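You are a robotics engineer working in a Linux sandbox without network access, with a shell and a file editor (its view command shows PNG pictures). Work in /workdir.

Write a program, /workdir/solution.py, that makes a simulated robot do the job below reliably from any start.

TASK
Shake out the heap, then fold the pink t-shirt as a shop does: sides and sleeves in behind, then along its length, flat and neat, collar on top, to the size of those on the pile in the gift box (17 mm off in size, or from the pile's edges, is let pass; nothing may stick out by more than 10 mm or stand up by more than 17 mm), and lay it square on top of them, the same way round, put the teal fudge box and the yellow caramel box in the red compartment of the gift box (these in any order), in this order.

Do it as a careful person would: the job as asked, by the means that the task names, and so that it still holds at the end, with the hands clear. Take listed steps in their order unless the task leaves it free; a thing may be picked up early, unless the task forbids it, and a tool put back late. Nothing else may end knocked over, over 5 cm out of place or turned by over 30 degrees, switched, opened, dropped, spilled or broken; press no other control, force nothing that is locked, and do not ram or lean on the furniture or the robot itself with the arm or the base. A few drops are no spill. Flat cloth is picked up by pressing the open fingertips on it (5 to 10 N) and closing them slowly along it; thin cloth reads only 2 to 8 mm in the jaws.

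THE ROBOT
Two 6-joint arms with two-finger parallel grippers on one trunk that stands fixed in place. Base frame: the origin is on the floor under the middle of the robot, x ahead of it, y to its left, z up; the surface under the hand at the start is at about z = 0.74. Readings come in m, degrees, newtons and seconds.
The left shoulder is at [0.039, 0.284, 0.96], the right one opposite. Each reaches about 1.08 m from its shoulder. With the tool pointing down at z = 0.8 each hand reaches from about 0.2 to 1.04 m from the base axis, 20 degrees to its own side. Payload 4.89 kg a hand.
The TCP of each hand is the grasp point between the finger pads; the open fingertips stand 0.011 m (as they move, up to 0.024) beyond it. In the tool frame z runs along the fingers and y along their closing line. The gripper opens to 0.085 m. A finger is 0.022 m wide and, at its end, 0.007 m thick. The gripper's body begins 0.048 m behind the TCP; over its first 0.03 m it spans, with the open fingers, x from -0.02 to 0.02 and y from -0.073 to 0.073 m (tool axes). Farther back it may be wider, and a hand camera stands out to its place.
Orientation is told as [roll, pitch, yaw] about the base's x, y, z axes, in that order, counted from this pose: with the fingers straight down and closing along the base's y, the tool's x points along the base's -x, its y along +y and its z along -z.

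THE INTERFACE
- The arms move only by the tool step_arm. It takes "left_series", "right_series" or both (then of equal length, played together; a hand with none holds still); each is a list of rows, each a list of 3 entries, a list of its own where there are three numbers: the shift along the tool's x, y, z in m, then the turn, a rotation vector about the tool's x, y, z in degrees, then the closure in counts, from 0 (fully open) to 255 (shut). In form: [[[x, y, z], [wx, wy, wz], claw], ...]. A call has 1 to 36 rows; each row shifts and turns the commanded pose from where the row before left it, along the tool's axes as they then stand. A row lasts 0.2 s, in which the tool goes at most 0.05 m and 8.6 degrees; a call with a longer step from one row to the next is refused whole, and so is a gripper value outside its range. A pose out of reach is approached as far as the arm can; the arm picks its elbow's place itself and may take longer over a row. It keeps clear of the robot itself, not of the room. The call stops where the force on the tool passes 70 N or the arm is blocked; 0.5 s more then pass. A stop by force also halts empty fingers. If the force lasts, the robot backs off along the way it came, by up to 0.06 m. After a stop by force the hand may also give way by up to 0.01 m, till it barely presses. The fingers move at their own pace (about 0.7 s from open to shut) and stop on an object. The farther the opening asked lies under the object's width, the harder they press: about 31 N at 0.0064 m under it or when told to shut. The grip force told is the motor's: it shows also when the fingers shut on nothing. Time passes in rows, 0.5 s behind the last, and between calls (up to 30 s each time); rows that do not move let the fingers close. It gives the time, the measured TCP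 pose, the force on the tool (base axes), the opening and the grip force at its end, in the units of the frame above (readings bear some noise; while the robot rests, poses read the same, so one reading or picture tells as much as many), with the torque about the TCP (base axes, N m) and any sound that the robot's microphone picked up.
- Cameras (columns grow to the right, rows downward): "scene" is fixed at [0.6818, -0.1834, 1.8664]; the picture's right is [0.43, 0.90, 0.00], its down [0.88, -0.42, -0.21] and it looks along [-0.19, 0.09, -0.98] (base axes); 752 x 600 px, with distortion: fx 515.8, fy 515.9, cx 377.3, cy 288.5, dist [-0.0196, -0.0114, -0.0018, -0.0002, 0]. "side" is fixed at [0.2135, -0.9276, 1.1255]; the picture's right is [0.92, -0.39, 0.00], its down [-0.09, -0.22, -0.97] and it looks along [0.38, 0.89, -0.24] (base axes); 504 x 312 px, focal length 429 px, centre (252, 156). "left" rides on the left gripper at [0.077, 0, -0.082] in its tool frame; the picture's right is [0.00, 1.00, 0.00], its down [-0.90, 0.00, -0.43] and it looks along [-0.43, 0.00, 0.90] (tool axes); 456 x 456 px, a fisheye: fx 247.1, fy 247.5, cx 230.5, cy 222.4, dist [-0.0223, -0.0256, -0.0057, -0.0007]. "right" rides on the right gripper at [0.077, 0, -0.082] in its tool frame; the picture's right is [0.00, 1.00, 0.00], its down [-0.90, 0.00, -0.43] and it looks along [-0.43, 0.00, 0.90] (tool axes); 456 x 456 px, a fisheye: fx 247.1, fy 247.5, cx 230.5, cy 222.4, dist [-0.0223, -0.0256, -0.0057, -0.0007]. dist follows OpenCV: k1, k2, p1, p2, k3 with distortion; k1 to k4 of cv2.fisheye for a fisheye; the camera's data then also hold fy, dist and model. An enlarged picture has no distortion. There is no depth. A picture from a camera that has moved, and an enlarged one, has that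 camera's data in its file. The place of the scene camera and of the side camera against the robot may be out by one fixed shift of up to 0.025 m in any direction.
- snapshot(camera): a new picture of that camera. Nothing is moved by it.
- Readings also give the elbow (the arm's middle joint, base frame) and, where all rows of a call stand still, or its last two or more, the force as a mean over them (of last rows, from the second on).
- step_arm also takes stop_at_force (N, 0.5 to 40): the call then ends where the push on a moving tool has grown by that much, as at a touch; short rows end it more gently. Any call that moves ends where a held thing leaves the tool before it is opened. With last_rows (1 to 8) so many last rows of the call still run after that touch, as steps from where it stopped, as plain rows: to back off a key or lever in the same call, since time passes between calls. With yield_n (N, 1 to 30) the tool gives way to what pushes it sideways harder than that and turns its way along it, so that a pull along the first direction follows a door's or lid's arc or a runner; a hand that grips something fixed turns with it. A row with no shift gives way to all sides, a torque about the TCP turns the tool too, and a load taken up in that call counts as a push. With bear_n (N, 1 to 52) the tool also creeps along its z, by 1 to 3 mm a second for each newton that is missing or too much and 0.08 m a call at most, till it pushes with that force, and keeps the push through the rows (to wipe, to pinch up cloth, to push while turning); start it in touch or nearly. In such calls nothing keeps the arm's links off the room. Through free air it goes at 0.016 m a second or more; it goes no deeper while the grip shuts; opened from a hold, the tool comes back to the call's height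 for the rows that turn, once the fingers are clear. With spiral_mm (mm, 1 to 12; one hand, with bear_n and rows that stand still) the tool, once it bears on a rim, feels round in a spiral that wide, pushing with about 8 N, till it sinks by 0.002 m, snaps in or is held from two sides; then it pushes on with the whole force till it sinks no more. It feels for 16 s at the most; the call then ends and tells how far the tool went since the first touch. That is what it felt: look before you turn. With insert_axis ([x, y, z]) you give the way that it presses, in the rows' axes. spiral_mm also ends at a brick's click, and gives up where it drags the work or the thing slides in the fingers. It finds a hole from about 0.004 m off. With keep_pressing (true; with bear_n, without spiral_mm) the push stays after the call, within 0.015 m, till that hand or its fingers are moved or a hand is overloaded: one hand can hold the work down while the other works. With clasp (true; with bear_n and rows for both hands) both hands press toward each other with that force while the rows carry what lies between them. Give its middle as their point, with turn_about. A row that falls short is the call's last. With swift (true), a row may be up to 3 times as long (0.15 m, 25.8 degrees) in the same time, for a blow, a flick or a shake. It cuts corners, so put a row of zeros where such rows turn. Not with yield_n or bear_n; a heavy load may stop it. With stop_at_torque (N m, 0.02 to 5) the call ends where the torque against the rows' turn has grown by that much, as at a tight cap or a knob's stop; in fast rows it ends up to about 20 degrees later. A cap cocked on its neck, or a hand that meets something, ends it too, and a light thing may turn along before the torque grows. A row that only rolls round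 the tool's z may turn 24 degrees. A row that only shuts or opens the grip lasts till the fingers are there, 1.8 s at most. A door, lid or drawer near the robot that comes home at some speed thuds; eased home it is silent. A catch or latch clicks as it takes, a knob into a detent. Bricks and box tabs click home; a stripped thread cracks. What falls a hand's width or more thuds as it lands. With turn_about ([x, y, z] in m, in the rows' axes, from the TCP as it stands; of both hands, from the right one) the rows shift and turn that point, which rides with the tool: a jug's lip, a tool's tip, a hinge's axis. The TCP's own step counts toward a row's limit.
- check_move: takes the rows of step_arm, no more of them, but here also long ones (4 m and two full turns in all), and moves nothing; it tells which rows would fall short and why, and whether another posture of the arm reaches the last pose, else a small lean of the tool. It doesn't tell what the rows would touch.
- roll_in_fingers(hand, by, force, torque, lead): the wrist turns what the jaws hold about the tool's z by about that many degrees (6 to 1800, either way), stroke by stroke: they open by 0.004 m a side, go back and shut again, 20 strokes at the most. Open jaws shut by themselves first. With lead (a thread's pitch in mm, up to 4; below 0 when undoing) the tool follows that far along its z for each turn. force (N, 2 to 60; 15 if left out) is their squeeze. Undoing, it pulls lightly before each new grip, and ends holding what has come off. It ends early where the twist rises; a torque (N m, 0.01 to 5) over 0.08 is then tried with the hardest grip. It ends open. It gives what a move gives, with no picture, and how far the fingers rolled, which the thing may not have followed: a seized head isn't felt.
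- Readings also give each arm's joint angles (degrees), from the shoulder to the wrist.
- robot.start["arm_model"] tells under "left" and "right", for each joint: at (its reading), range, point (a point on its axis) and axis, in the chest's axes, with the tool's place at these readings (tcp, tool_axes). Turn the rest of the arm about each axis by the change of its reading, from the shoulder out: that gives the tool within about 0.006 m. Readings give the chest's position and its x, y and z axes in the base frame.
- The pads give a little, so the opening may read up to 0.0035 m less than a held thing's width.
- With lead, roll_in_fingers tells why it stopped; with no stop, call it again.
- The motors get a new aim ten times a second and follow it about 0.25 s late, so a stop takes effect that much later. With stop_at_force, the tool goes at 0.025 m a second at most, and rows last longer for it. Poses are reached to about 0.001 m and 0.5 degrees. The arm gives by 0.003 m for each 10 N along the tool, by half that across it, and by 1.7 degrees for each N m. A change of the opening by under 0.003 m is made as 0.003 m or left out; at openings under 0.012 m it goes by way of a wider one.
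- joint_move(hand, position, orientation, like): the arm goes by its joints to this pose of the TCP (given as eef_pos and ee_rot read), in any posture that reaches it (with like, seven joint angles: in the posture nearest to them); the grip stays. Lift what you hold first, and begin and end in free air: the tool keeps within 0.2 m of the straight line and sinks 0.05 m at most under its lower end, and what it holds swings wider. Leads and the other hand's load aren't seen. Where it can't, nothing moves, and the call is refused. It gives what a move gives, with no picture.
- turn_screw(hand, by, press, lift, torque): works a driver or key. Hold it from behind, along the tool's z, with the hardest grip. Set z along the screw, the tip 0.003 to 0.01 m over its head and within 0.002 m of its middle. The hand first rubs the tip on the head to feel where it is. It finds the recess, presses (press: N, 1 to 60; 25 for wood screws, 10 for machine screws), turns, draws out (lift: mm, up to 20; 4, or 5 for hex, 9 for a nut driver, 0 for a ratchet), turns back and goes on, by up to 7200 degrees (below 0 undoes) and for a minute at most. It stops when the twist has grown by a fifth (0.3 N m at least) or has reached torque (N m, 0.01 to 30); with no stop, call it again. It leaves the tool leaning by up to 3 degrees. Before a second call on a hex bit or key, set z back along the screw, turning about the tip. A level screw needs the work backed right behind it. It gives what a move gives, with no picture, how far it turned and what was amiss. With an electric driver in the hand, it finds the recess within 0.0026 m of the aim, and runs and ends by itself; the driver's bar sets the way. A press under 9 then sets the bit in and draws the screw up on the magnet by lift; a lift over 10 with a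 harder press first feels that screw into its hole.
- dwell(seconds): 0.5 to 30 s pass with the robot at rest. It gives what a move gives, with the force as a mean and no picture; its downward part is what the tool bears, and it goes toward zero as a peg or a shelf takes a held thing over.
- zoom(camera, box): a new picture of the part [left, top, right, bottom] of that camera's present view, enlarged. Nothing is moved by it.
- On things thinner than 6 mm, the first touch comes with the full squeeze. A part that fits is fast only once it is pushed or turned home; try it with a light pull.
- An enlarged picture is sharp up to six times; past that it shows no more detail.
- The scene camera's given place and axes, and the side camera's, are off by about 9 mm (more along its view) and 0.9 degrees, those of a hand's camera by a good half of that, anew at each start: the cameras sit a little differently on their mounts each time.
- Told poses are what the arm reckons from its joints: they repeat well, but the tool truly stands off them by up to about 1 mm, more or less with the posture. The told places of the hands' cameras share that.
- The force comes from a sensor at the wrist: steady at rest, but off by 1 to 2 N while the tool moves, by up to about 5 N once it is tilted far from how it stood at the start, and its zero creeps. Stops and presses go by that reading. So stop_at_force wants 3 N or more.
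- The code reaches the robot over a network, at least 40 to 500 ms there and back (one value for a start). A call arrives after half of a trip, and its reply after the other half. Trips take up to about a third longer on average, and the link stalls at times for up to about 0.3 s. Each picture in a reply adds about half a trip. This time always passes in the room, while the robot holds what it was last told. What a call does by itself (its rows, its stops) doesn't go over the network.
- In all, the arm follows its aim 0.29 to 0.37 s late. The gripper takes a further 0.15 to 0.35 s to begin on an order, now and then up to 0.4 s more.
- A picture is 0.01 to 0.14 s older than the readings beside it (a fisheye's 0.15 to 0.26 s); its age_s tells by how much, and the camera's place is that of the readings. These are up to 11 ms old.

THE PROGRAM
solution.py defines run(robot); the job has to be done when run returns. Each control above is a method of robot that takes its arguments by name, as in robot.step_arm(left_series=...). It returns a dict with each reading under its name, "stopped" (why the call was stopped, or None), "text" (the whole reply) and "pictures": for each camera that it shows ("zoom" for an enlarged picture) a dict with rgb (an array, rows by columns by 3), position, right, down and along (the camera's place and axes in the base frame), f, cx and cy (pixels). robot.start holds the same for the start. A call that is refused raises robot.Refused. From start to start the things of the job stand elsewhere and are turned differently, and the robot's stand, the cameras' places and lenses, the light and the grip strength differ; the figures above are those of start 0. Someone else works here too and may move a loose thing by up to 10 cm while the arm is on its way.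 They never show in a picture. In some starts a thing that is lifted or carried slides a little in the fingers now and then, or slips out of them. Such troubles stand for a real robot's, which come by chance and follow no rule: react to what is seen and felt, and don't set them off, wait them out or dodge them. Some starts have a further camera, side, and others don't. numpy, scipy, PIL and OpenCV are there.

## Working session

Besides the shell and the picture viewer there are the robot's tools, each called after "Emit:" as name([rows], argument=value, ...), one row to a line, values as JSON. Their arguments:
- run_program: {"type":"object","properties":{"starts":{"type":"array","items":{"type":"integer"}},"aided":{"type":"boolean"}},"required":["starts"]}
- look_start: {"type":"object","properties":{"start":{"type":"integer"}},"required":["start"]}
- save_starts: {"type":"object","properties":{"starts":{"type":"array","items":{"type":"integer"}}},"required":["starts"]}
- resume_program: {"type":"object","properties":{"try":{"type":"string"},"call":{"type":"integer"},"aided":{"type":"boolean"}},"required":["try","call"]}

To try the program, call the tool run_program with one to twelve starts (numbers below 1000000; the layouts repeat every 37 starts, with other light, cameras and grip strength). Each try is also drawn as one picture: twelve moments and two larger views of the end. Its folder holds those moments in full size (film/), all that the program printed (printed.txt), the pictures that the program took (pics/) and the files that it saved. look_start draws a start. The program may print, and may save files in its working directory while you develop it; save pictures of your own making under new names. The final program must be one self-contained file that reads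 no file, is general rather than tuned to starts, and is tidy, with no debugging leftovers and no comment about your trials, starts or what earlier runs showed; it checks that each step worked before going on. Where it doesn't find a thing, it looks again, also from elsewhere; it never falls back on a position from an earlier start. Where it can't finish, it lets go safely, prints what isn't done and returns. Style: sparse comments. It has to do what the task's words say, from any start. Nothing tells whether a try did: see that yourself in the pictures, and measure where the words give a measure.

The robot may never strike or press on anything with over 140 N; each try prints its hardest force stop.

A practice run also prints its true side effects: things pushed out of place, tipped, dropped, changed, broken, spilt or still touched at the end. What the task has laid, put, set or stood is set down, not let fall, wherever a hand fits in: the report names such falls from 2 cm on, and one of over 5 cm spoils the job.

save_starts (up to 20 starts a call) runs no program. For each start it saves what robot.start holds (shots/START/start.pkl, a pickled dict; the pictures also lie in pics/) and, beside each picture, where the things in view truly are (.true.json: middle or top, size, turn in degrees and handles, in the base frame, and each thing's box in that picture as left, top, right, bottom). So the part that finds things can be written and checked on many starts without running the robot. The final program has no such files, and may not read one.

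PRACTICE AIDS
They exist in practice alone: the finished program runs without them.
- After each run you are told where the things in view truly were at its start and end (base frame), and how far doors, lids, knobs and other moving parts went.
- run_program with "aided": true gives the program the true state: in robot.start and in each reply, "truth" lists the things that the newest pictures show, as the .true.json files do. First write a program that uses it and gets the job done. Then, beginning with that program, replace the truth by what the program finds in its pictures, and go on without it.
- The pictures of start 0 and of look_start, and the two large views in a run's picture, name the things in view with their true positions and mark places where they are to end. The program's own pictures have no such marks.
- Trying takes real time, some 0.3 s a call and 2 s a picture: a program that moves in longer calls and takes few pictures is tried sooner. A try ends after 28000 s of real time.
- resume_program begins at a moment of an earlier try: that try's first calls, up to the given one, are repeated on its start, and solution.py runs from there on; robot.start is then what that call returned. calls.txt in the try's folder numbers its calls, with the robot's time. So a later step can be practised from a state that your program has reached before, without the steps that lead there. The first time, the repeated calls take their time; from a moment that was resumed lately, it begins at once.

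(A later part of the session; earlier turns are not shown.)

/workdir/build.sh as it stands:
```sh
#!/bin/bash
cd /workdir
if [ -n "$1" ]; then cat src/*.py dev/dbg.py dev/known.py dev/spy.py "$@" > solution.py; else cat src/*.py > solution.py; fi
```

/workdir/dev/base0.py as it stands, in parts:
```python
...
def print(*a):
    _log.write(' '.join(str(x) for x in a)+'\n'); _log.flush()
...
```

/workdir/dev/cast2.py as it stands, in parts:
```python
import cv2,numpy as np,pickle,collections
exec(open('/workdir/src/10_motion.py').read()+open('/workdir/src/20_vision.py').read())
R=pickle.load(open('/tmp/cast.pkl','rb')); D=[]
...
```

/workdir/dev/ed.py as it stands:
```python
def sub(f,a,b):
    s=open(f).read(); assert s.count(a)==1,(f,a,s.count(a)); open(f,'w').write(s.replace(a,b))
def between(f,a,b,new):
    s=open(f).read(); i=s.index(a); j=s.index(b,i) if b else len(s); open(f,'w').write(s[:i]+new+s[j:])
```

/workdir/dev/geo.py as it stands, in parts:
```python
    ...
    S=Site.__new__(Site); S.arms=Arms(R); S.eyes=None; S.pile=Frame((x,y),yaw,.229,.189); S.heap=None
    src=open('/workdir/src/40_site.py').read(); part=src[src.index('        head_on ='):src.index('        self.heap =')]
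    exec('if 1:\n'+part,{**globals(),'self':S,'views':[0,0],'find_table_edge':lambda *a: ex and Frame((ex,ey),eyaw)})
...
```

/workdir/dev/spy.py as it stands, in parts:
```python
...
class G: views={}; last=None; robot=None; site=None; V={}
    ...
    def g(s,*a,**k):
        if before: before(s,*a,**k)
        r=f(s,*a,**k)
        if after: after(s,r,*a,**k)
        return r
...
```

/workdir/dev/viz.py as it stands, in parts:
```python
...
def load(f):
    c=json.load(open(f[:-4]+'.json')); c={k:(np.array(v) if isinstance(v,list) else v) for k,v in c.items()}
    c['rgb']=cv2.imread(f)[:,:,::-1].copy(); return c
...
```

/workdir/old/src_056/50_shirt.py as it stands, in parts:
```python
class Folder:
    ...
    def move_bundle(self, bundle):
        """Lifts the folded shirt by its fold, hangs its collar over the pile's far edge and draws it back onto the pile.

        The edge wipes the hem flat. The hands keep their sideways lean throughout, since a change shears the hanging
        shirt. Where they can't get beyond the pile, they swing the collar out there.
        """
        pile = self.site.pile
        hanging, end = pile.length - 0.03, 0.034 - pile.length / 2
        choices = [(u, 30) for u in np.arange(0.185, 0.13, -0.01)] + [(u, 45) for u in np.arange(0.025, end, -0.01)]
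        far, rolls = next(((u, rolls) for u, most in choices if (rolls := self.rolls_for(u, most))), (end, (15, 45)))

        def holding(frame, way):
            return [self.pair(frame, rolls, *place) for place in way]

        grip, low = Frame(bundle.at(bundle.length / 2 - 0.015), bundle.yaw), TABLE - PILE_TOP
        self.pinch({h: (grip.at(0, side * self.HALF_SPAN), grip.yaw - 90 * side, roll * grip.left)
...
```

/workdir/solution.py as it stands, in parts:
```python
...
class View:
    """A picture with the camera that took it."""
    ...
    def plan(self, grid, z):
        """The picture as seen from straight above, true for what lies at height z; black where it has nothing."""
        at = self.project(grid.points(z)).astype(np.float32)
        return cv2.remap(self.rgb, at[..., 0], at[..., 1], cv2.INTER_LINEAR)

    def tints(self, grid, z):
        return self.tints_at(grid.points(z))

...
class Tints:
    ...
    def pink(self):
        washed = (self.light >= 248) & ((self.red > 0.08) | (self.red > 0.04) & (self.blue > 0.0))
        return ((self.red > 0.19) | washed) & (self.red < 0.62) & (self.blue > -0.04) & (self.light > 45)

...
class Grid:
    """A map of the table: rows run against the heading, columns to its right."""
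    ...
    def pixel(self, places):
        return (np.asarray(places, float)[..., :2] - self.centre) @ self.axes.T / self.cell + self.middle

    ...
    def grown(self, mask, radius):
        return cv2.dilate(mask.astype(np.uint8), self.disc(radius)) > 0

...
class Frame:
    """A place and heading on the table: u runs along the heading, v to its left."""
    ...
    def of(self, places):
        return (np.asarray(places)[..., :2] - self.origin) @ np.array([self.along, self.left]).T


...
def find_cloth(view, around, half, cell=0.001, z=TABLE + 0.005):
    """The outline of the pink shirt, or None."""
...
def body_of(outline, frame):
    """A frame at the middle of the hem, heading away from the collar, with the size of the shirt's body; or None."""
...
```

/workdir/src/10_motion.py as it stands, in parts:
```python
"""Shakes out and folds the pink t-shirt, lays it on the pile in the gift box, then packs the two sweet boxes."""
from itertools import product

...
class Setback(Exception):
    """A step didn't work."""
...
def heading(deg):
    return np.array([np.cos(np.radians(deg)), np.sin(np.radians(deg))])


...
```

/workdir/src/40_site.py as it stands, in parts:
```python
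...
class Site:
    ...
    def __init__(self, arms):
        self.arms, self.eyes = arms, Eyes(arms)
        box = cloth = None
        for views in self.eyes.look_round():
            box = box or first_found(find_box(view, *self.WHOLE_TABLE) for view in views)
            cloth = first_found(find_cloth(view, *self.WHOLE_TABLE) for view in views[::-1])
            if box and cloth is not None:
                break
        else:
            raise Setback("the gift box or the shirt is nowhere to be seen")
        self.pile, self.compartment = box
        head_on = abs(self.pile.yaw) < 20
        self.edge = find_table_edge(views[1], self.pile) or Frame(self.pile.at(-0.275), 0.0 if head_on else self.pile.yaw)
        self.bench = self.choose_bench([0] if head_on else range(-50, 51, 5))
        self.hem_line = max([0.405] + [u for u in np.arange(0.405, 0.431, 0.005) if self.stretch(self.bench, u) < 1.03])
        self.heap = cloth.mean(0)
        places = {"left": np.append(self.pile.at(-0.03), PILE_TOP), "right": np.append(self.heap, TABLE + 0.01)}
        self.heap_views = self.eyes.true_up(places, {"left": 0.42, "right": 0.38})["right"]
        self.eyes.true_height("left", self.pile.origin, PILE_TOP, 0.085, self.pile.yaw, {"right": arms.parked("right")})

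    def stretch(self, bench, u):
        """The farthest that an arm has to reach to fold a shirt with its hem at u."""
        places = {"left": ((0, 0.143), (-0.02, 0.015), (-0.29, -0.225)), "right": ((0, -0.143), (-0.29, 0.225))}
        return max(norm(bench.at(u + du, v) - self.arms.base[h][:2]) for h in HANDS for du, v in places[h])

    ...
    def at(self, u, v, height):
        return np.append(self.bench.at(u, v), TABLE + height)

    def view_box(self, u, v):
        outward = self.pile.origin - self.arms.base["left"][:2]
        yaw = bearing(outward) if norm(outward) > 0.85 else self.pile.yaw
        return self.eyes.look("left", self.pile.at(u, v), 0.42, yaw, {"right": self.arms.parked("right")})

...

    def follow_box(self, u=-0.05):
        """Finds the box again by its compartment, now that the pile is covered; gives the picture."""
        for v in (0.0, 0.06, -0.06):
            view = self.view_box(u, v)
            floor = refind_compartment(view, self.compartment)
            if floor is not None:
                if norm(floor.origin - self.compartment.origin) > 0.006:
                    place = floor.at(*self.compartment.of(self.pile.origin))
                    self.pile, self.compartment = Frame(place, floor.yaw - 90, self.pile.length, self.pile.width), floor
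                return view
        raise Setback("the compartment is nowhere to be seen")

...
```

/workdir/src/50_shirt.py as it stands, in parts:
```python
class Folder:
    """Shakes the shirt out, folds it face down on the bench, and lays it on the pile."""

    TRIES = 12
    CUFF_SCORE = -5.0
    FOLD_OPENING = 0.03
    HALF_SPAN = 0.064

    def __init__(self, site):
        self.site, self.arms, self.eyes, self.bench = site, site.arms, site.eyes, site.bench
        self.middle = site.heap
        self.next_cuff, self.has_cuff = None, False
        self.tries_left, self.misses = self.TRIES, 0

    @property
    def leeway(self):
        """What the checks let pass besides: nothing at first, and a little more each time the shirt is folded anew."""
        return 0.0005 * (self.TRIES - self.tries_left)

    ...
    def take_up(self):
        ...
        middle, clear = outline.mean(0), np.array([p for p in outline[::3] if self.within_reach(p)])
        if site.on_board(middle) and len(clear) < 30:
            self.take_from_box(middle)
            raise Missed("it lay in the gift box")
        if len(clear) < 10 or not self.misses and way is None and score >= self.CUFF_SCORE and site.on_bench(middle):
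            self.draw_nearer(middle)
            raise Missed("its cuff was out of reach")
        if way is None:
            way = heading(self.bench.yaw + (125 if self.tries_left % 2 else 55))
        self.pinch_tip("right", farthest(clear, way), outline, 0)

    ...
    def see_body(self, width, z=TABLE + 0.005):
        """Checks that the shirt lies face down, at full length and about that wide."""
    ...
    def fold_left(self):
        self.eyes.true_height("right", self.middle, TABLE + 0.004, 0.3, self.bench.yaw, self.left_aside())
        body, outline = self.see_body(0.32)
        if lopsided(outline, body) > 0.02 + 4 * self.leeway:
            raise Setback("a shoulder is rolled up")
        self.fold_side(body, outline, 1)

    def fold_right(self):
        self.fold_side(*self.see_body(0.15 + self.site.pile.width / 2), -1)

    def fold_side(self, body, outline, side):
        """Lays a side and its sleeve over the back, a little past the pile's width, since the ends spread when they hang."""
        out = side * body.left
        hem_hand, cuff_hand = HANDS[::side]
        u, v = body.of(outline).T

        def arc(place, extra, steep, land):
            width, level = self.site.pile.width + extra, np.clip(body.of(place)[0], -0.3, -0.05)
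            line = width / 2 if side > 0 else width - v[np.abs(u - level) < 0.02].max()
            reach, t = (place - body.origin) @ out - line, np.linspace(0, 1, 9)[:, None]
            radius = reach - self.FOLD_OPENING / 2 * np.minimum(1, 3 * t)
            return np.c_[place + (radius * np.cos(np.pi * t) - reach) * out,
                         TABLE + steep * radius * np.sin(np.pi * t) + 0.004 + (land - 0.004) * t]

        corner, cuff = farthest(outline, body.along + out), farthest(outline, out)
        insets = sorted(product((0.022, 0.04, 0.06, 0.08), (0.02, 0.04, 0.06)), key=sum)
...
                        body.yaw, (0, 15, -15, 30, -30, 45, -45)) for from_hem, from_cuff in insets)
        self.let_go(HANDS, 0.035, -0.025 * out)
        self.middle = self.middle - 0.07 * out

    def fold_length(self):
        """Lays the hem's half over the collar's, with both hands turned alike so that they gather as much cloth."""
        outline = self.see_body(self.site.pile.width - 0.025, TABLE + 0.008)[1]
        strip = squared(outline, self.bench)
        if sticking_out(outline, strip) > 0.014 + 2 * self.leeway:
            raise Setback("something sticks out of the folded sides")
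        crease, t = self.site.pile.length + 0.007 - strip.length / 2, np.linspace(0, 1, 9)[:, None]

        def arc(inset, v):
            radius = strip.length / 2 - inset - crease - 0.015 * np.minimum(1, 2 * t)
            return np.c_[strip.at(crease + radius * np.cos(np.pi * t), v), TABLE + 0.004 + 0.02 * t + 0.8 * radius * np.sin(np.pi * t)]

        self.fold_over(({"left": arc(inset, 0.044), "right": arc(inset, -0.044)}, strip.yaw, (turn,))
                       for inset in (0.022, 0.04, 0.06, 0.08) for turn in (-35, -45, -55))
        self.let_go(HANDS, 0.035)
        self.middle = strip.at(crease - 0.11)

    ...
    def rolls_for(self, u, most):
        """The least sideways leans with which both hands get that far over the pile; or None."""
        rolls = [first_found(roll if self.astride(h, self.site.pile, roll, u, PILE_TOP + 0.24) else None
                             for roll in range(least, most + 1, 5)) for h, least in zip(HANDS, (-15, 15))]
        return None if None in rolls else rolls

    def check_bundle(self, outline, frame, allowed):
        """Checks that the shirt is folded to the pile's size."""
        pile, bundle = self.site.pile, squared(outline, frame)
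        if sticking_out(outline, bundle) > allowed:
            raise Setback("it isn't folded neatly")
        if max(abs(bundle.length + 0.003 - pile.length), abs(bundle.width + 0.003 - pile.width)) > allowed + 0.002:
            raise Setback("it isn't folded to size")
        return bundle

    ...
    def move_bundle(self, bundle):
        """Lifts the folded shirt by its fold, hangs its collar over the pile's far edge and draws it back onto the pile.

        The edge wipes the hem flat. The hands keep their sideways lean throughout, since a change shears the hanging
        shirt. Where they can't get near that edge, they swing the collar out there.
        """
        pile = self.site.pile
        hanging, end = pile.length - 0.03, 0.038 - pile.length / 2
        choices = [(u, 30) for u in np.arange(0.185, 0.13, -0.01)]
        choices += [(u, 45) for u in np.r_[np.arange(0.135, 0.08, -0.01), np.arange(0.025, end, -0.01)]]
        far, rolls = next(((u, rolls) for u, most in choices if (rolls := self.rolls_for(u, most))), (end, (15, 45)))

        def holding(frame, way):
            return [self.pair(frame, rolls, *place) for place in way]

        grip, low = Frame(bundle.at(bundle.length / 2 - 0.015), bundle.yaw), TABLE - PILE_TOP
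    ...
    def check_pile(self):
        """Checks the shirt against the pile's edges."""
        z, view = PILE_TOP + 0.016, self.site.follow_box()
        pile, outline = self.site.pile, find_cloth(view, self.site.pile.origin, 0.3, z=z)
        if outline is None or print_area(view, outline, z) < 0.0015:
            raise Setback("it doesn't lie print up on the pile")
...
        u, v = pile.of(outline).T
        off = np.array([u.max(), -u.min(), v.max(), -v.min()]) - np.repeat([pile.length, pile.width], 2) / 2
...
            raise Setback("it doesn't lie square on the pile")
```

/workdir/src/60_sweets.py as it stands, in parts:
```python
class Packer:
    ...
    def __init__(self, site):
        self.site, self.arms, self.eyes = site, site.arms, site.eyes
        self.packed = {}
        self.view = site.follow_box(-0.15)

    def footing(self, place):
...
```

View /workdir/dev/v.jpg

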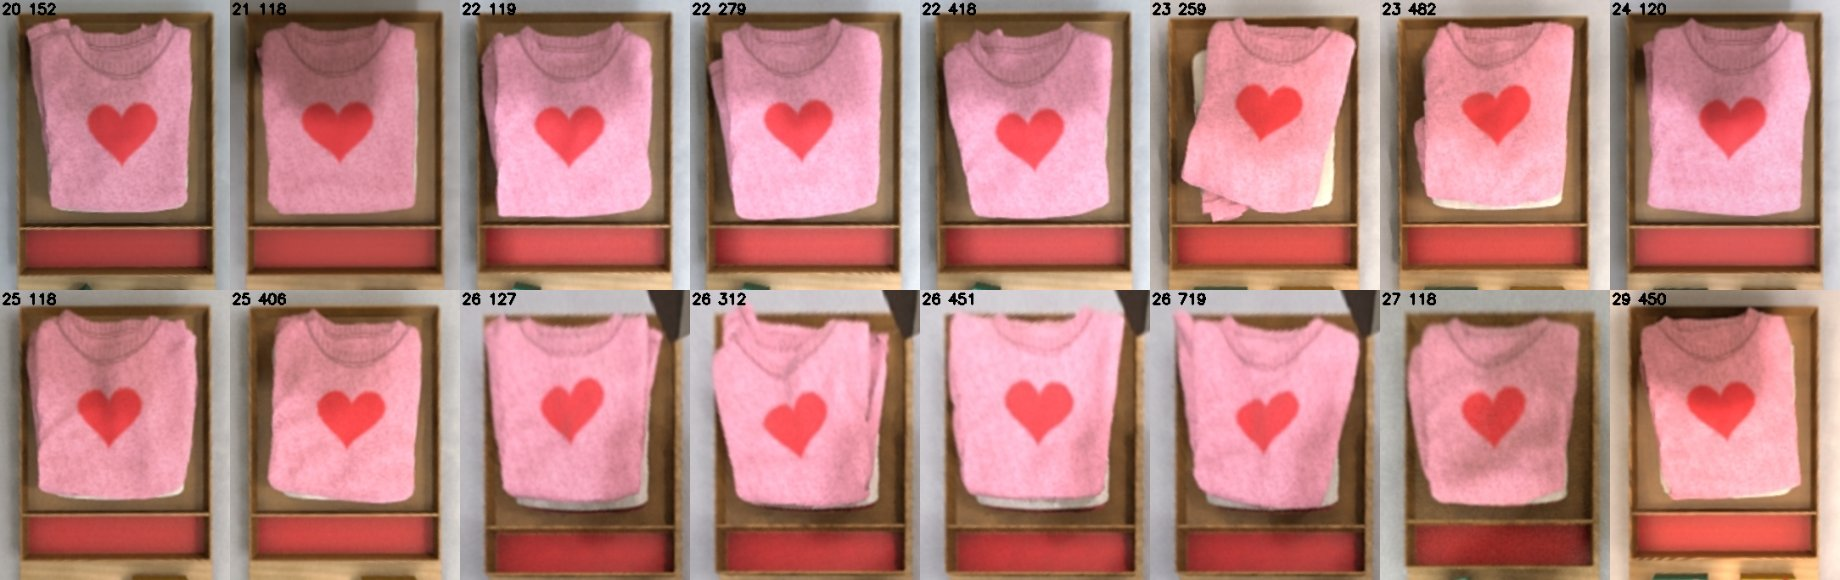

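View /workdir/dev/w.jpg

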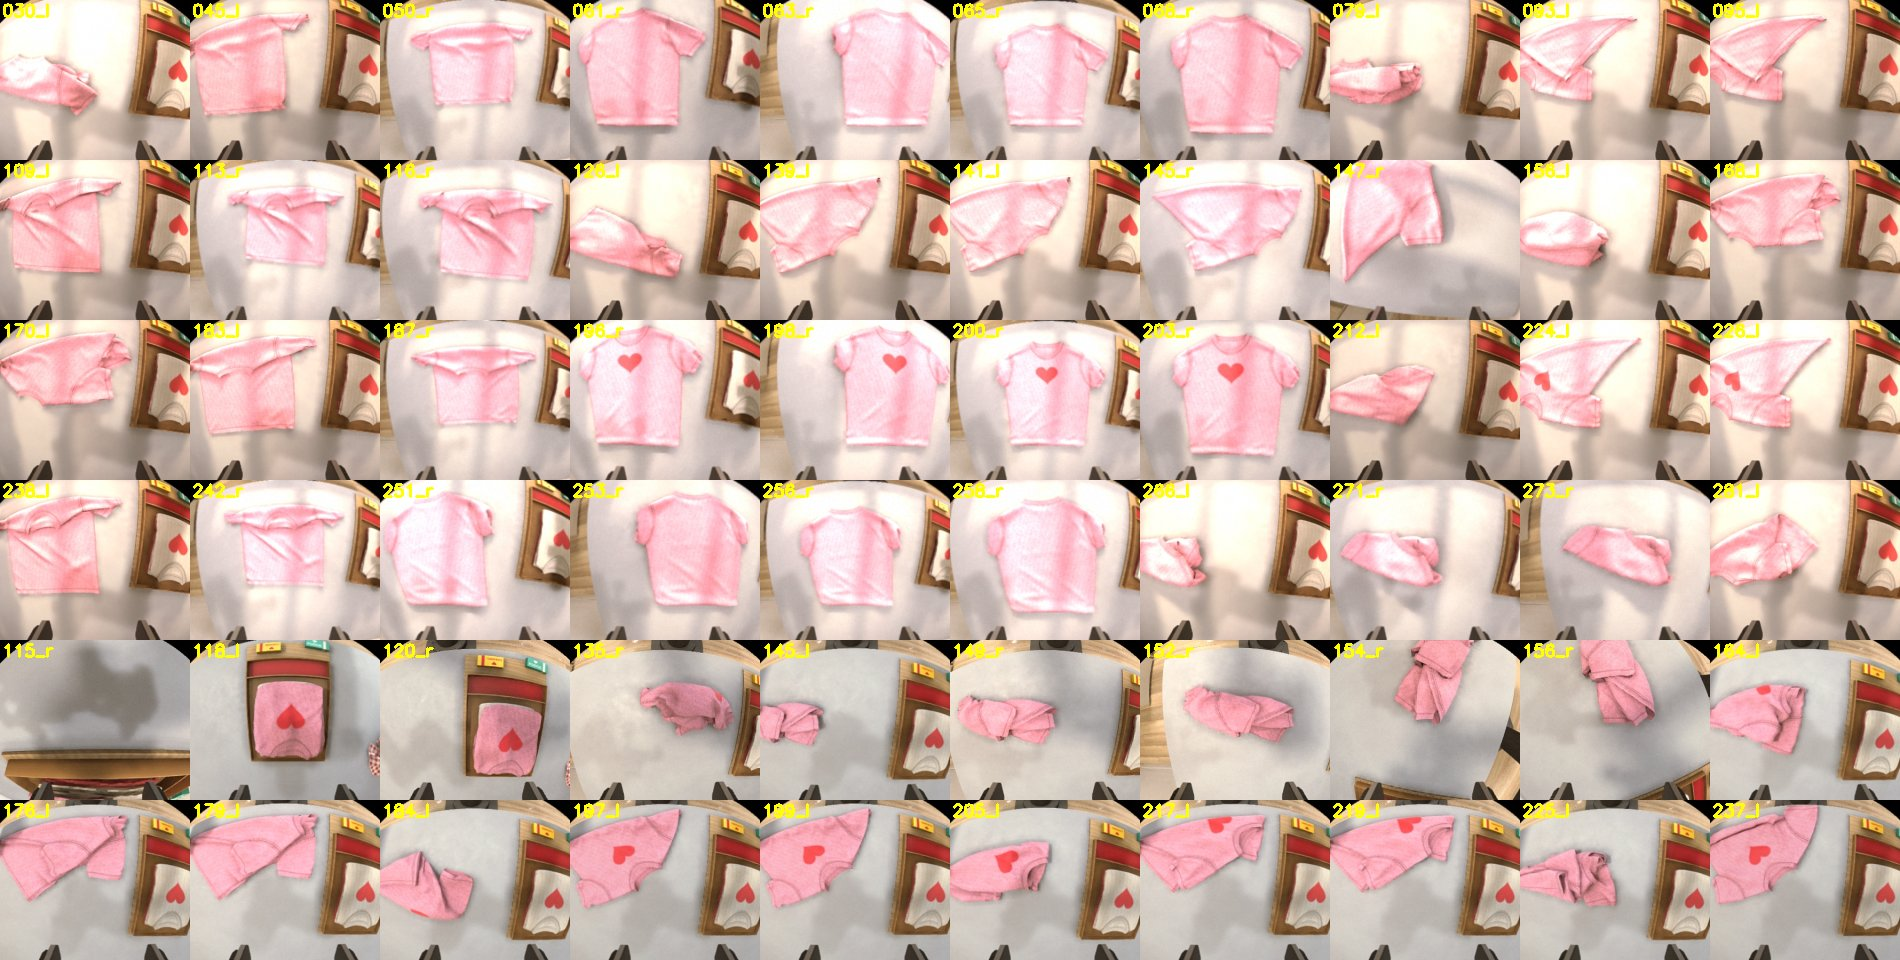

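```bash
cd /workdir && cat > /tmp/e.py <<'EOF'
exec(open('dev/ed.py').read())
f='src/50_shirt.py'
sub(f,"    TRIES = 12\n","    TRIES = 30\n")
sub(f,"return 0.0005 * (self.TRIES","return 0.0002 * (self.TRIES")
sub(f,"0.02 + 4 * self.leeway","0.02 + 8 * self.leeway")
sub(f,"0.014 + 2 * self.leeway","0.014 + 4 * self.leeway")
sub(f,"        self.tries_left, self.misses = self.TRIES, 0\n","""        self.tries_left, self.misses = self.TRIES, 0
        self.corner_ways = cycle((0, 125, -20, 90, 20, 55, -90))
        # A shirt spreads more when it is laid at the end of the arms' reach, so it is folded narrower then.
        self.width = site.pile.width - (0.009 if self.rolls_for(0.135, 30) else 0.018)
""")
sub(f,"heading(self.bench.yaw + (125 if self.tries_left % 2 else 55))","heading(self.bench.yaw + next(self.corner_ways))")
sub('src/10_motion.py',"import product","import cycle, product")
sub(f,"self.site.pile.width + extra,","self.width + extra,")
sub(f,"-0.045, 1.0","-0.039, 1.0")
sub(f,"out, -0.002, 0.8,","out, 0.0, 0.8,")
sub(f,"self.see_body(0.15 + self.site.pile.width / 2)","self.see_body(0.147 + self.width / 2)")
sub(f,"self.see_body(self.site.pile.width - 0.025,","self.see_body(self.width - 0.022,")
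sub(f,"""        pile = self.site.pile
        hanging, end = pile.length - 0.03, 0.034""" if "0.034 - pile" in open(f).read() else """        pile = self.site.pile
        hanging, end = pile.length - 0.03, 0.038""","""        pile = Frame(self.site.pile.at(0, -0.003), self.site.pile.yaw, self.site.pile.length)
        hanging, end = pile.length - 0.03, 0.037""")
sub(f,"> allowed + 0.002:","> allowed + 0.0045:")
sub(f,"pile, 0.012 + self.leeway)","pile, 0.0105 + self.leeway)")
sub(f,"0.0135 + self.leeway or abs(bundle.yaw - pile.yaw) > 5","0.014 + self.leeway or abs(bundle.yaw - pile.yaw) > 7")
f='src/40_site.py'
sub(f,'''    def follow_box(self, u=-0.05):
        """Finds the box again by its compartment, now that the pile is covered; gives the picture."""''','''    def follow_box(self, u=-0.05, filled=False):
        """Finds the box again by its compartment's floor, which only sweets may hide; gives the picture."""''')
sub(f,'''        raise Setback("the compartment is nowhere to be seen")''','''        if filled:
            return self.view_box(u, 0.0)
        raise Setback("the compartment is nowhere to be seen")''')
sub('src/60_sweets.py',"            self.view = site.follow_box(-0.15)\n            lid","            self.view = site.follow_box(-0.15, filled=True)\n            lid")
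sub(f,"        self.hem_line = max(","""        if self.stretch(self.bench, 0.405) > 1.14:
            raise Setback("the clear part of the table is out of one arm's reach")
        self.hem_line = max(""")
EOF
python3 /tmp/e.py; ./build.sh; cat > /tmp/t.py <<'EOF'
import json,glob,cv2,numpy as np
exec(open('solution.py').read())
def V(f):
    d=json.load(open(f[:-4]+'.json')); d['rgb']=cv2.imread(f)[:,:,::-1]; return View(d)
ims=[]; B=Frame((.35,-.1),0)
for n in ('065','068','116','203','258'):
    v=V(f'runs/057_start29/pics/{n}_right.png'); o=find_cloth(v,B.at(.22),.45); b=body_of(o,B); g=Grid(B.at(.22),(.28,.3),.0016)
    im=v.plan(g,.745)[:,:,::-1].copy(); cv2.polylines(im,[g.pixel(o).astype(np.int32)],True,(255,0,0),1); ims.append(im)
    print(n,b and (round(b.length,3),round(b.width,3),round(b.yaw,1)),np.ptp(B.of(o),axis=0).round(3))
    t=v.tints(g,.745); pk=t.pink(); ins=cv2.fillPoly(np.zeros(g.shape,np.uint8),[cv2.convexHull(g.pixel(o).astype(np.int32))],1)>0
    out=~g.grown(ins,.02)&(t.light>200)&(np.abs(t.red)<.15)
    print('  nonpink inside',[np.percentile(a[ins&~pk],(25,50,75)).round(3).tolist() for a in (t.red,t.blue,t.light)],'table',[np.percentile(a[out],(5,50,95)).round(3).tolist() for a in (t.red,t.blue,t.light)] if out.any() else '')
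cv2.imwrite('dev/v.jpg',np.hstack(ims),[1,88])
EOF
python3 /tmp/t.py
```

```text
065 (np.float64(0.408), np.float64(0.291), np.float64(7.8)) [0.42  0.439]
  nonpink inside [[-0.012, 0.004, 0.023], [0.044, 0.07, 0.075], [252.536, 254.259, 254.769]] table [[-0.081, -0.015, 0.002], [-0.009, 0.015, 0.035], [206.921, 239.313, 254.896]]
068 (np.float64(0.422), np.float64(0.317), np.float64(-1.3)) [0.423 0.44 ]
  nonpink inside [[-0.003, 0.01, 0.036], [0.001, 0.024, 0.056], [218.721, 226.997, 254.22]] table [[-0.072, -0.012, 0.001], [-0.018, 0.006, 0.029], [204.245, 229.142, 254.803]]
116 (np.float64(0.296), np.float64(0.305), np.float64(-2.8)) [0.309 0.436]
  nonpink inside [[-0.008, 0.004, 0.027], [0.014, 0.029, 0.058], [230.4, 244.254, 254.586]] table [[-0.077, -0.01, 0.004], [-0.024, 0.002, 0.026], [206.635, 240.797, 254.861]]
203 (np.float64(0.428), np.float64(0.314), np.float64(-1.2)) [0.437 0.422]
  nonpink inside [[0.002, 0.022, 0.039], [0.013, 0.053, 0.069], [229.888, 253.297, 254.667]] table [[-0.079, -0.012, 0.003], [-0.017, 0.006, 0.027], [206.052, 232.155, 254.832]]
258 (np.float64(0.396), np.float64(0.319), np.float64(5.2)) [0.406 0.389]
  nonpink inside [[-0.027, 0.001, 0.021], [0.047, 0.068, 0.074], [253.199, 254.367, 254.801]] table [[-0.08, -0.015, 0.003], [-0.01, 0.011, 0.035], [206.77, 248.128, 254.935]]
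```

View /workdir/dev/v.jpg

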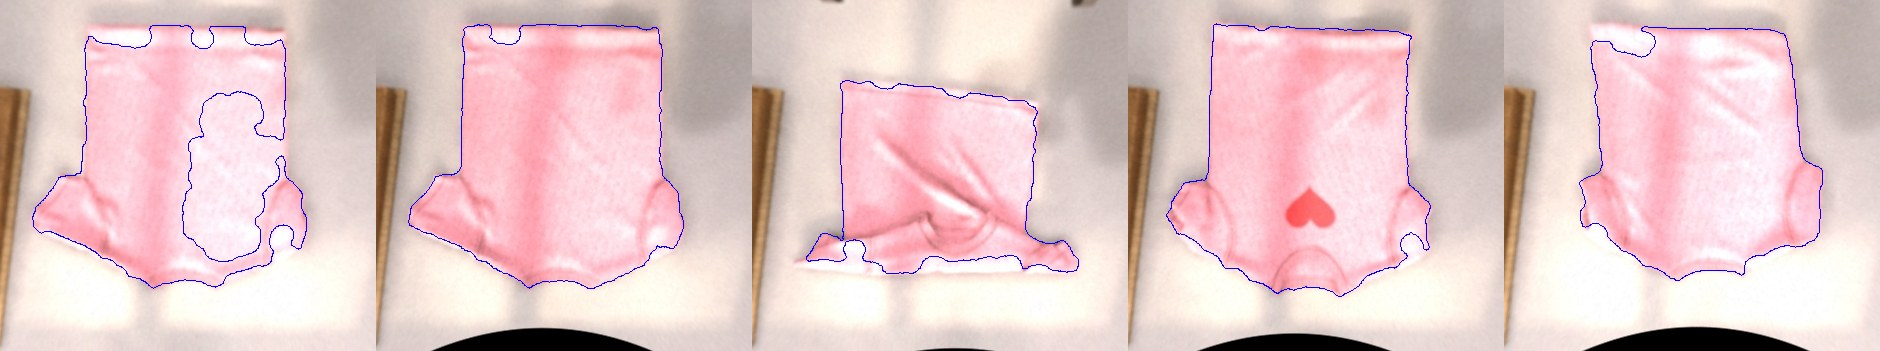

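```bash
cd /workdir; ls; cat build.sh; ls dev; cat dev/var.py dev/end.py; cat src/70_run.py; grep -n "washed\|sheen" src/*.py; cat /tmp/t.py
```

```text
__pycache__
build.sh
dev
old
pics
runs
shots
solution.py
src
start0
views
#!/bin/bash
cd /workdir
if [ -n "$1" ]; then cat src/*.py dev/dbg.py dev/known.py dev/spy.py "$@" > solution.py; else cat src/*.py > solution.py; fi
all.py
base0.py
bund.py
carry.py
cast.py
cast2.py
chain.py
chain2.py
chain3.py
cuffs.py
dbg.py
dry.py
e1.py
e2.py
e3.py
e4.py
e5.py
e6.py
e7.py
e8.py
ed.py
end.py
fake.py
flex.py
flow.py
full.py
geo.py
held.py
known.py
lay.py
lg.sh
lib.py
m0.jpg
m12.jpg
m18.jpg
m6.jpg
mkstate.py
mont.py
more.py
probe.py
prof.py
reachlay.py
rep.py
res.py
row.py
sheet.py
side.jpg
skew.py
spans.py
spy.py
state.py
strips.py
sum.sh
sw.sh
sw1.py
sweets.py
swing.py
swv.py
th.py
thv.py
timing.py
v.jpg
v1.py
v2.jpg
var.py
viz.py
w.jpg
VAR={'all':dict(sweets=0)}
wrapm(Folder,'rolls_for',lambda s,r,*a: r and print('FAR',round(a[0],3),r))
def report(tag):
    T=G.robot.th('pink'); P=G.robot.th('white'); F=Frame(P['centre'],P['yaw']+90)
    LOG('RESULT',tag,'top',T['top_z'],'corners',(1000*F.of(T['corners'])).round().astype(int).tolist(),'z',[round(1000*c[2])-794 for c in T['corners']],'hem',(1000*F.of(T['own_corners'][:2])).round().astype(int).tolist(),'neck',(1000*F.of(T['neck'])).round())
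def _edges(s,o,frame,*a):
    if frame is not G.site.pile: return
    u,v=frame.of(o).T
    LOG('EDGES',(1000*(np.array([u.max(),-u.min(),v.max(),-v.min()])-np.repeat([frame.length,frame.width],2)/2)).round())
    if G.robot.T: report('')
wrapm(Folder,'check_bundle',before=_edges)
wrapm(Folder,'flatten',before=lambda s: G.robot.T and report('laid'))
class Late(Exception): pass
def _late(s):
    if time.time()-G.robot.t0>G.V.get('wall',1e9): raise Late
wrapm(Folder,'take_up',before=_late)
def _redo(s,r):
    if G.V.get('redo'): G.V['redo']-=1; raise Setback('FORCED')
wrapm(Folder,'check_pile',after=_redo)
def main(robot):
    idx=which(robot.start['pictures']['scene']); G.V=V={**VAR.get('all',{}),**VAR.get(idx,{})}; LOG('VAR',idx,V)
    for k,x in V.items(): setattr(Folder,k,x)
    if not V.get('sweets'): Packer.pack=lambda *a: None
    _run(robot)


def run(robot):
    arms = Arms(robot)
    undone = ["folding the shirt and laying it on the pile", "packing the teal fudge box", "packing the yellow caramel box"]
    try:
        site = Site(arms)
        site.measure_pile()
        Folder(site).work()
        undone.pop(0)
        packer = Packer(site)
        for colour in ("teal", "yellow"):
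            packer.pack(colour)
            undone.pop(0)
    except Setback as setback:
        print(f"Stopped, as {setback}. Not done: {', '.join(undone)}.")
    arms.travel({h: arms.parked(h).after(Pose(claw=0)) for h in HANDS})
src/20_vision.py:64:        washed = (self.light >= 248) & ((self.red > 0.08) | (self.red > 0.04) & (self.blue > 0.0))
src/20_vision.py:65:        return ((self.red > 0.19) | washed) & (self.red < 0.62) & (self.blue > -0.04) & (self.light > 45)
src/30_finding.py:8:    sheen = grid.closed(pink, 0.015) & (tints.light > 190) & ((tints.red > 0.04) | (tints.light > 252))
src/30_finding.py:9:    blobs = grid.blobs(pink | grid.opened(pink | sheen, 0.004), 0.008)
import json,glob,cv2,numpy as np
exec(open('solution.py').read())
def V(f):
    d=json.load(open(f[:-4]+'.json')); d['rgb']=cv2.imread(f)[:,:,::-1]; return View(d)
ims=[]; B=Frame((.35,-.1),0)
for n in ('065','068','116','203','258'):
    v=V(f'runs/057_start29/pics/{n}_right.png'); o=find_cloth(v,B.at(.22),.45); b=body_of(o,B); g=Grid(B.at(.22),(.28,.3),.0016)
    im=v.plan(g,.745)[:,:,::-1].copy(); cv2.polylines(im,[g.pixel(o).astype(np.int32)],True,(255,0,0),1); ims.append(im)
    print(n,b and (round(b.length,3),round(b.width,3),round(b.yaw,1)),np.ptp(B.of(o),axis=0).round(3))
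    t=v.tints(g,.745); pk=t.pink(); ins=cv2.fillPoly(np.zeros(g.shape,np.uint8),[cv2.convexHull(g.pixel(o).astype(np.int32))],1)>0
    out=~g.grown(ins,.02)&(t.light>200)&(np.abs(t.red)<.15)
    print('  nonpink inside',[np.percentile(a[ins&~pk],(25,50,75)).round(3).tolist() for a in (t.red,t.blue,t.light)],'table',[np.percentile(a[out],(5,50,95)).round(3).tolist() for a in (t.red,t.blue,t.light)] if out.any() else '')
cv2.imwrite('dev/v.jpg',np.hstack(ims),[1,88])
```

```bash
cd /workdir; cat src/20_vision.py; diff -r old/src_057 src; nproc; ls /tmp/bash_jobs.*/ | tail -3
```

```text
def table_grey(red, blue):
    """The tints in which a camera shows the table: the commonest, with warm ones such as the floor's counting less."""
    edges = np.linspace(-0.32, 0.32, 33)
    counts = ndimage.gaussian_filter(np.histogram2d(red, blue, (edges, edges))[0], 1.5)
    reds, blues = np.meshgrid(edges[1:] - 0.01, edges[1:] - 0.01, indexing="ij")
    peak = np.argmax(counts * np.exp(7 * np.minimum(blues - reds, 0.15)))
    near = (np.abs(red - reds.flat[peak]) < 0.12) & (np.abs(blue - blues.flat[peak] - 0.05) < 0.17)
    return (np.median(red[near]), np.median(blue[near])) if near.sum() > 200 else (0.0, 0.0)


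class View:
    """A picture with the camera that took it."""

    def __init__(self, picture):
        self.rgb = np.asarray(picture["rgb"])
        self.position = np.array(picture["position"], float)
        self.axes = np.array([picture[k] for k in ("right", "down", "along")], float).T
        self.focal = np.array([picture["f"], picture.get("fy", picture["f"])], float)
        self.centre = np.array([picture["cx"], picture["cy"]], float)
        self.model, self.dist = picture.get("model"), picture.get("dist")

    def project(self, points):
        x, y, z = np.moveaxis((np.asarray(points, float) - self.position) @ self.axes, -1, 0)
        if self.model == "fisheye":
            r = np.hypot(x, y) + 1e-12
            angle = np.minimum(np.arctan2(r, z), 1.3)
            scale = angle * np.polyval([*self.dist[::-1], 1.0], angle ** 2) / r
            return np.stack([x * scale, y * scale], -1) * self.focal + self.centre
        x, y = x / np.maximum(z, 1e-3), y / np.maximum(z, 1e-3)
        if self.dist is not None:
            k1, k2, p1, p2, k3 = self.dist
            r2 = np.minimum(x * x + y * y, 1.5)
            scale = 1 + r2 * (k1 + r2 * (k2 + r2 * k3))
            x, y = x * scale + 2 * p1 * x * y + p2 * (r2 + 2 * x * x), y * scale + p1 * (r2 + 2 * y * y) + 2 * p2 * x * y
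        return np.stack([x, y], -1) * self.focal + self.centre

    def plan(self, grid, z):
        """The picture as seen from straight above, true for what lies at height z; black where it has nothing."""
        at = self.project(grid.points(z)).astype(np.float32)
        return cv2.remap(self.rgb, at[..., 0], at[..., 1], cv2.INTER_LINEAR)

    def tints(self, grid, z):
        return self.tints_at(grid.points(z))

    def tints_at(self, points):
        """The log ratios red to green and blue to green, counted from the table's grey, and the brightness."""
        rgb = cv2.GaussianBlur(self.rgb.astype(np.float32), (0, 0), 0.6)
        logs = np.log(rgb + 8.0)
        red, blue, light = logs[..., 0] - logs[..., 1], logs[..., 2] - logs[..., 1], rgb.max(-1)
        lit = (light > 80) & (light < 250)
        cast = table_grey(red[lit], blue[lit])
        red, blue = red - cast[0], blue - cast[1]
        at = self.project(points).astype(np.float32)
        return Tints(*(cv2.remap(layer, at[..., 0], at[..., 1], cv2.INTER_LINEAR) for layer in (red, blue, light)))


class Tints:
    def __init__(self, red, blue, light):
        self.red, self.blue, self.light = red, blue, light

    def pink(self):
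        washed = (self.light >= 248) & ((self.red > 0.08) | (self.red > 0.04) & (self.blue > 0.0))
        return ((self.red > 0.19) | washed) & (self.red < 0.62) & (self.blue > -0.04) & (self.light > 45)

    def scarlet(self):
        return (self.red > 0.55) & (self.blue > -0.28) & (self.light > 55)

    def pale(self):
        return (np.abs(self.red) < 0.17) & (self.blue > -0.24) & (self.light > 85)

    def teal(self):
        return (self.red < -0.25) & (self.light > 60)

    def yellow(self):
        return (self.blue + self.red < -0.3) & (self.blue < -0.35) & (self.red > -0.15) & (self.red < 0.35) & (self.light > 120)


class Grid:
    """A map of the table: rows run against the heading, columns to its right."""

    def __init__(self, centre, half, cell, yaw=0.0):
        self.centre, self.cell = np.array(centre[:2], float), cell
        self.shape = tuple(int(round(2 * h / cell)) + 1 for h in np.broadcast_to(half, 2))
        self.axes = -np.array([perp(heading(yaw)), heading(yaw)])
        self.middle = (np.array(self.shape[::-1]) - 1) / 2

    def place(self, pixels):
        return self.centre + (np.asarray(pixels, float) - self.middle) @ self.axes * self.cell

    def pixel(self, places):
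        return (np.asarray(places, float)[..., :2] - self.centre) @ self.axes.T / self.cell + self.middle

    def points(self, z):
        rows, columns = np.mgrid[:self.shape[0], :self.shape[1]]
        return np.dstack([self.place(np.dstack([columns, rows])), np.broadcast_to(z, self.shape)])

    def disc(self, radius):
        size = 2 * max(1, int(round(radius / self.cell))) + 1
        return cv2.getStructuringElement(cv2.MORPH_ELLIPSE, (size, size))

    def opened(self, mask, radius):
        return cv2.morphologyEx(mask.astype(np.uint8), cv2.MORPH_OPEN, self.disc(radius)) > 0

    def closed(self, mask, radius):
        return cv2.morphologyEx(mask.astype(np.uint8), cv2.MORPH_CLOSE, self.disc(radius)) > 0

    def grown(self, mask, radius):
        return cv2.dilate(mask.astype(np.uint8), self.disc(radius)) > 0

    def blobs(self, mask, least, most=np.inf):
        """The connected parts with an area in that range, largest first, their holes filled."""
        labels = ndimage.label(mask)[0]
        areas = np.bincount(labels.ravel())[1:] * self.cell ** 2
        return [ndimage.binary_fill_holes(labels == i + 1) for i in np.argsort(-areas) if least <= areas[i] <= most]

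    def outline(self, mask):
        contours = cv2.findContours(mask.astype(np.uint8), cv2.RETR_EXTERNAL, cv2.CHAIN_APPROX_NONE)[0]
        return self.place(max(contours, key=cv2.contourArea)[:, 0])


class Frame:
    """A place and heading on the table: u runs along the heading, v to its left."""

    def __init__(self, origin, yaw, length=0.0, width=0.0):
        self.origin, self.yaw, self.length, self.width = np.array(origin[:2], float), yaw, length, width
        self.along, self.left = heading(yaw), perp(heading(yaw))

    def at(self, u, v=0.0):
        return self.origin + u * self.along + v * self.left

    def of(self, places):
        return (np.asarray(places)[..., :2] - self.origin) @ np.array([self.along, self.left]).T


def rectangle(points, facing):
    """The least rectangle round the points; its long side heads within a quarter turn of facing."""
    centre, (length, width), yaw = cv2.minAreaRect((points * 1000).astype(np.float32))
    if width > length:
        length, width, yaw = width, length, yaw + 90
    return Frame(np.array(centre) / 1000, facing + wrap(yaw - facing, 180), length / 1000, width / 1000)


def boxed(outline, frame):
    """The frame, at its heading, set round the outline."""
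    low, high = frame.of(outline).min(0), frame.of(outline).max(0)
    return Frame(frame.at(*(low + high) / 2), frame.yaw, *(high - low))


def squared(outline, frame, band=(-0.35, 0.3)):
    """The frame turned onto the outline's midline within a band of its length, and set round the outline."""
    for _ in range(2):
        u, v = frame.of(outline).T
        stations = np.linspace(*band, 12) * np.ptp(u) + (u.min() + u.max()) / 2
        middles = [(v[near].min() + v[near].max()) / 2 for near in np.abs(u - stations[:, None]) < 0.004]
        frame = Frame(frame.origin, frame.yaw + np.degrees(np.arctan(np.polyfit(stations, middles, 1)[0])))
    return boxed(outline, frame)


def farthest(points, way):
    return points[np.argmax(points @ way)]
diff -r old/src_057/10_motion.py src/10_motion.py
2c2
< from itertools import product
---
> from itertools import cycle, product
diff -r old/src_057/40_site.py src/40_site.py
86a87,88
>         if self.stretch(self.bench, 0.405) > 1.14:
>             raise Setback("the clear part of the table is out of one arm's reach")
137,138c139,140
<     def follow_box(self, u=-0.05):
<         """Finds the box again by its compartment, now that the pile is covered; gives the picture."""
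---
>     def follow_box(self, u=-0.05, filled=False):
>         """Finds the box again by its compartment's floor, which only sweets may hide; gives the picture."""
146a149,150
>         if filled:
>             return self.view_box(u, 0.0)
diff -r old/src_057/50_shirt.py src/50_shirt.py
6c6
<     TRIES = 12
---
>     TRIES = 30
15a16,18
>         self.corner_ways = cycle((0, 125, -20, 90, 20, 55, -90))
>         # A shirt spreads more when it is laid at the end of the arms' reach, so it is folded narrower then.
>         self.width = site.pile.width - (0.009 if self.rolls_for(0.135, 30) else 0.018)
20c23
<         return 0.0005 * (self.TRIES - self.tries_left)
---
>         return 0.0002 * (self.TRIES - self.tries_left)
154c157
<             way = heading(self.bench.yaw + (125 if self.tries_left % 2 else 55))
---
>             way = heading(self.bench.yaw + next(self.corner_ways))
288c291
<         if lopsided(outline, body) > 0.02 + 4 * self.leeway:
---
>         if lopsided(outline, body) > 0.02 + 8 * self.leeway:
293c296
<         self.fold_side(*self.see_body(0.15 + self.site.pile.width / 2), -1)
---
>         self.fold_side(*self.see_body(0.147 + self.width / 2), -1)
302c305
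<             width, level = self.site.pile.width + extra, np.clip(body.of(place)[0], -0.3, -0.05)
---
>             width, level = self.width + extra, np.clip(body.of(place)[0], -0.3, -0.05)
311,312c314,315
<         self.fold_over(({hem_hand: arc(corner - 0.011 * out - from_hem * body.along, -0.045, 1.0, 0.008),
<                          cuff_hand: arc(cuff - from_cuff * out, -0.002, 0.8, 0.01 if side > 0 else 0.02)},
---
>         self.fold_over(({hem_hand: arc(corner - 0.011 * out - from_hem * body.along, -0.039, 1.0, 0.008),
>                          cuff_hand: arc(cuff - from_cuff * out, 0.0, 0.8, 0.01 if side > 0 else 0.02)},
319c322
<         outline = self.see_body(self.site.pile.width - 0.025, TABLE + 0.008)[1]
---
>         outline = self.see_body(self.width - 0.022, TABLE + 0.008)[1]
321c324
<         if sticking_out(outline, strip) > 0.014 + 2 * self.leeway:
---
>         if sticking_out(outline, strip) > 0.014 + 4 * self.leeway:
396c399
<         if max(abs(bundle.length + 0.003 - pile.length), abs(bundle.width + 0.003 - pile.width)) > allowed + 0.002:
---
>         if max(abs(bundle.length + 0.003 - pile.length), abs(bundle.width + 0.003 - pile.width)) > allowed + 0.0045:
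410,411c413,414
<         pile = self.site.pile
<         hanging, end = pile.length - 0.03, 0.038 - pile.length / 2
---
>         pile = Frame(self.site.pile.at(0, -0.003), self.site.pile.yaw, self.site.pile.length)
>         hanging, end = pile.length - 0.03, 0.037 - pile.length / 2
469c472
<         bundle = self.check_bundle(outline, pile, 0.012 + self.leeway)
---
>         bundle = self.check_bundle(outline, pile, 0.0105 + self.leeway)
472c475
<         if np.abs(off + 0.0005).max() > 0.0135 + self.leeway or abs(bundle.yaw - pile.yaw) > 5:
---
>         if np.abs(off + 0.0005).max() > 0.014 + self.leeway or abs(bundle.yaw - pile.yaw) > 7:
diff -r old/src_057/60_sweets.py src/60_sweets.py
98c98
<             self.view = site.follow_box(-0.15)
---
>             self.view = site.follow_box(-0.15, filled=True)
2
4102bc58a894
```

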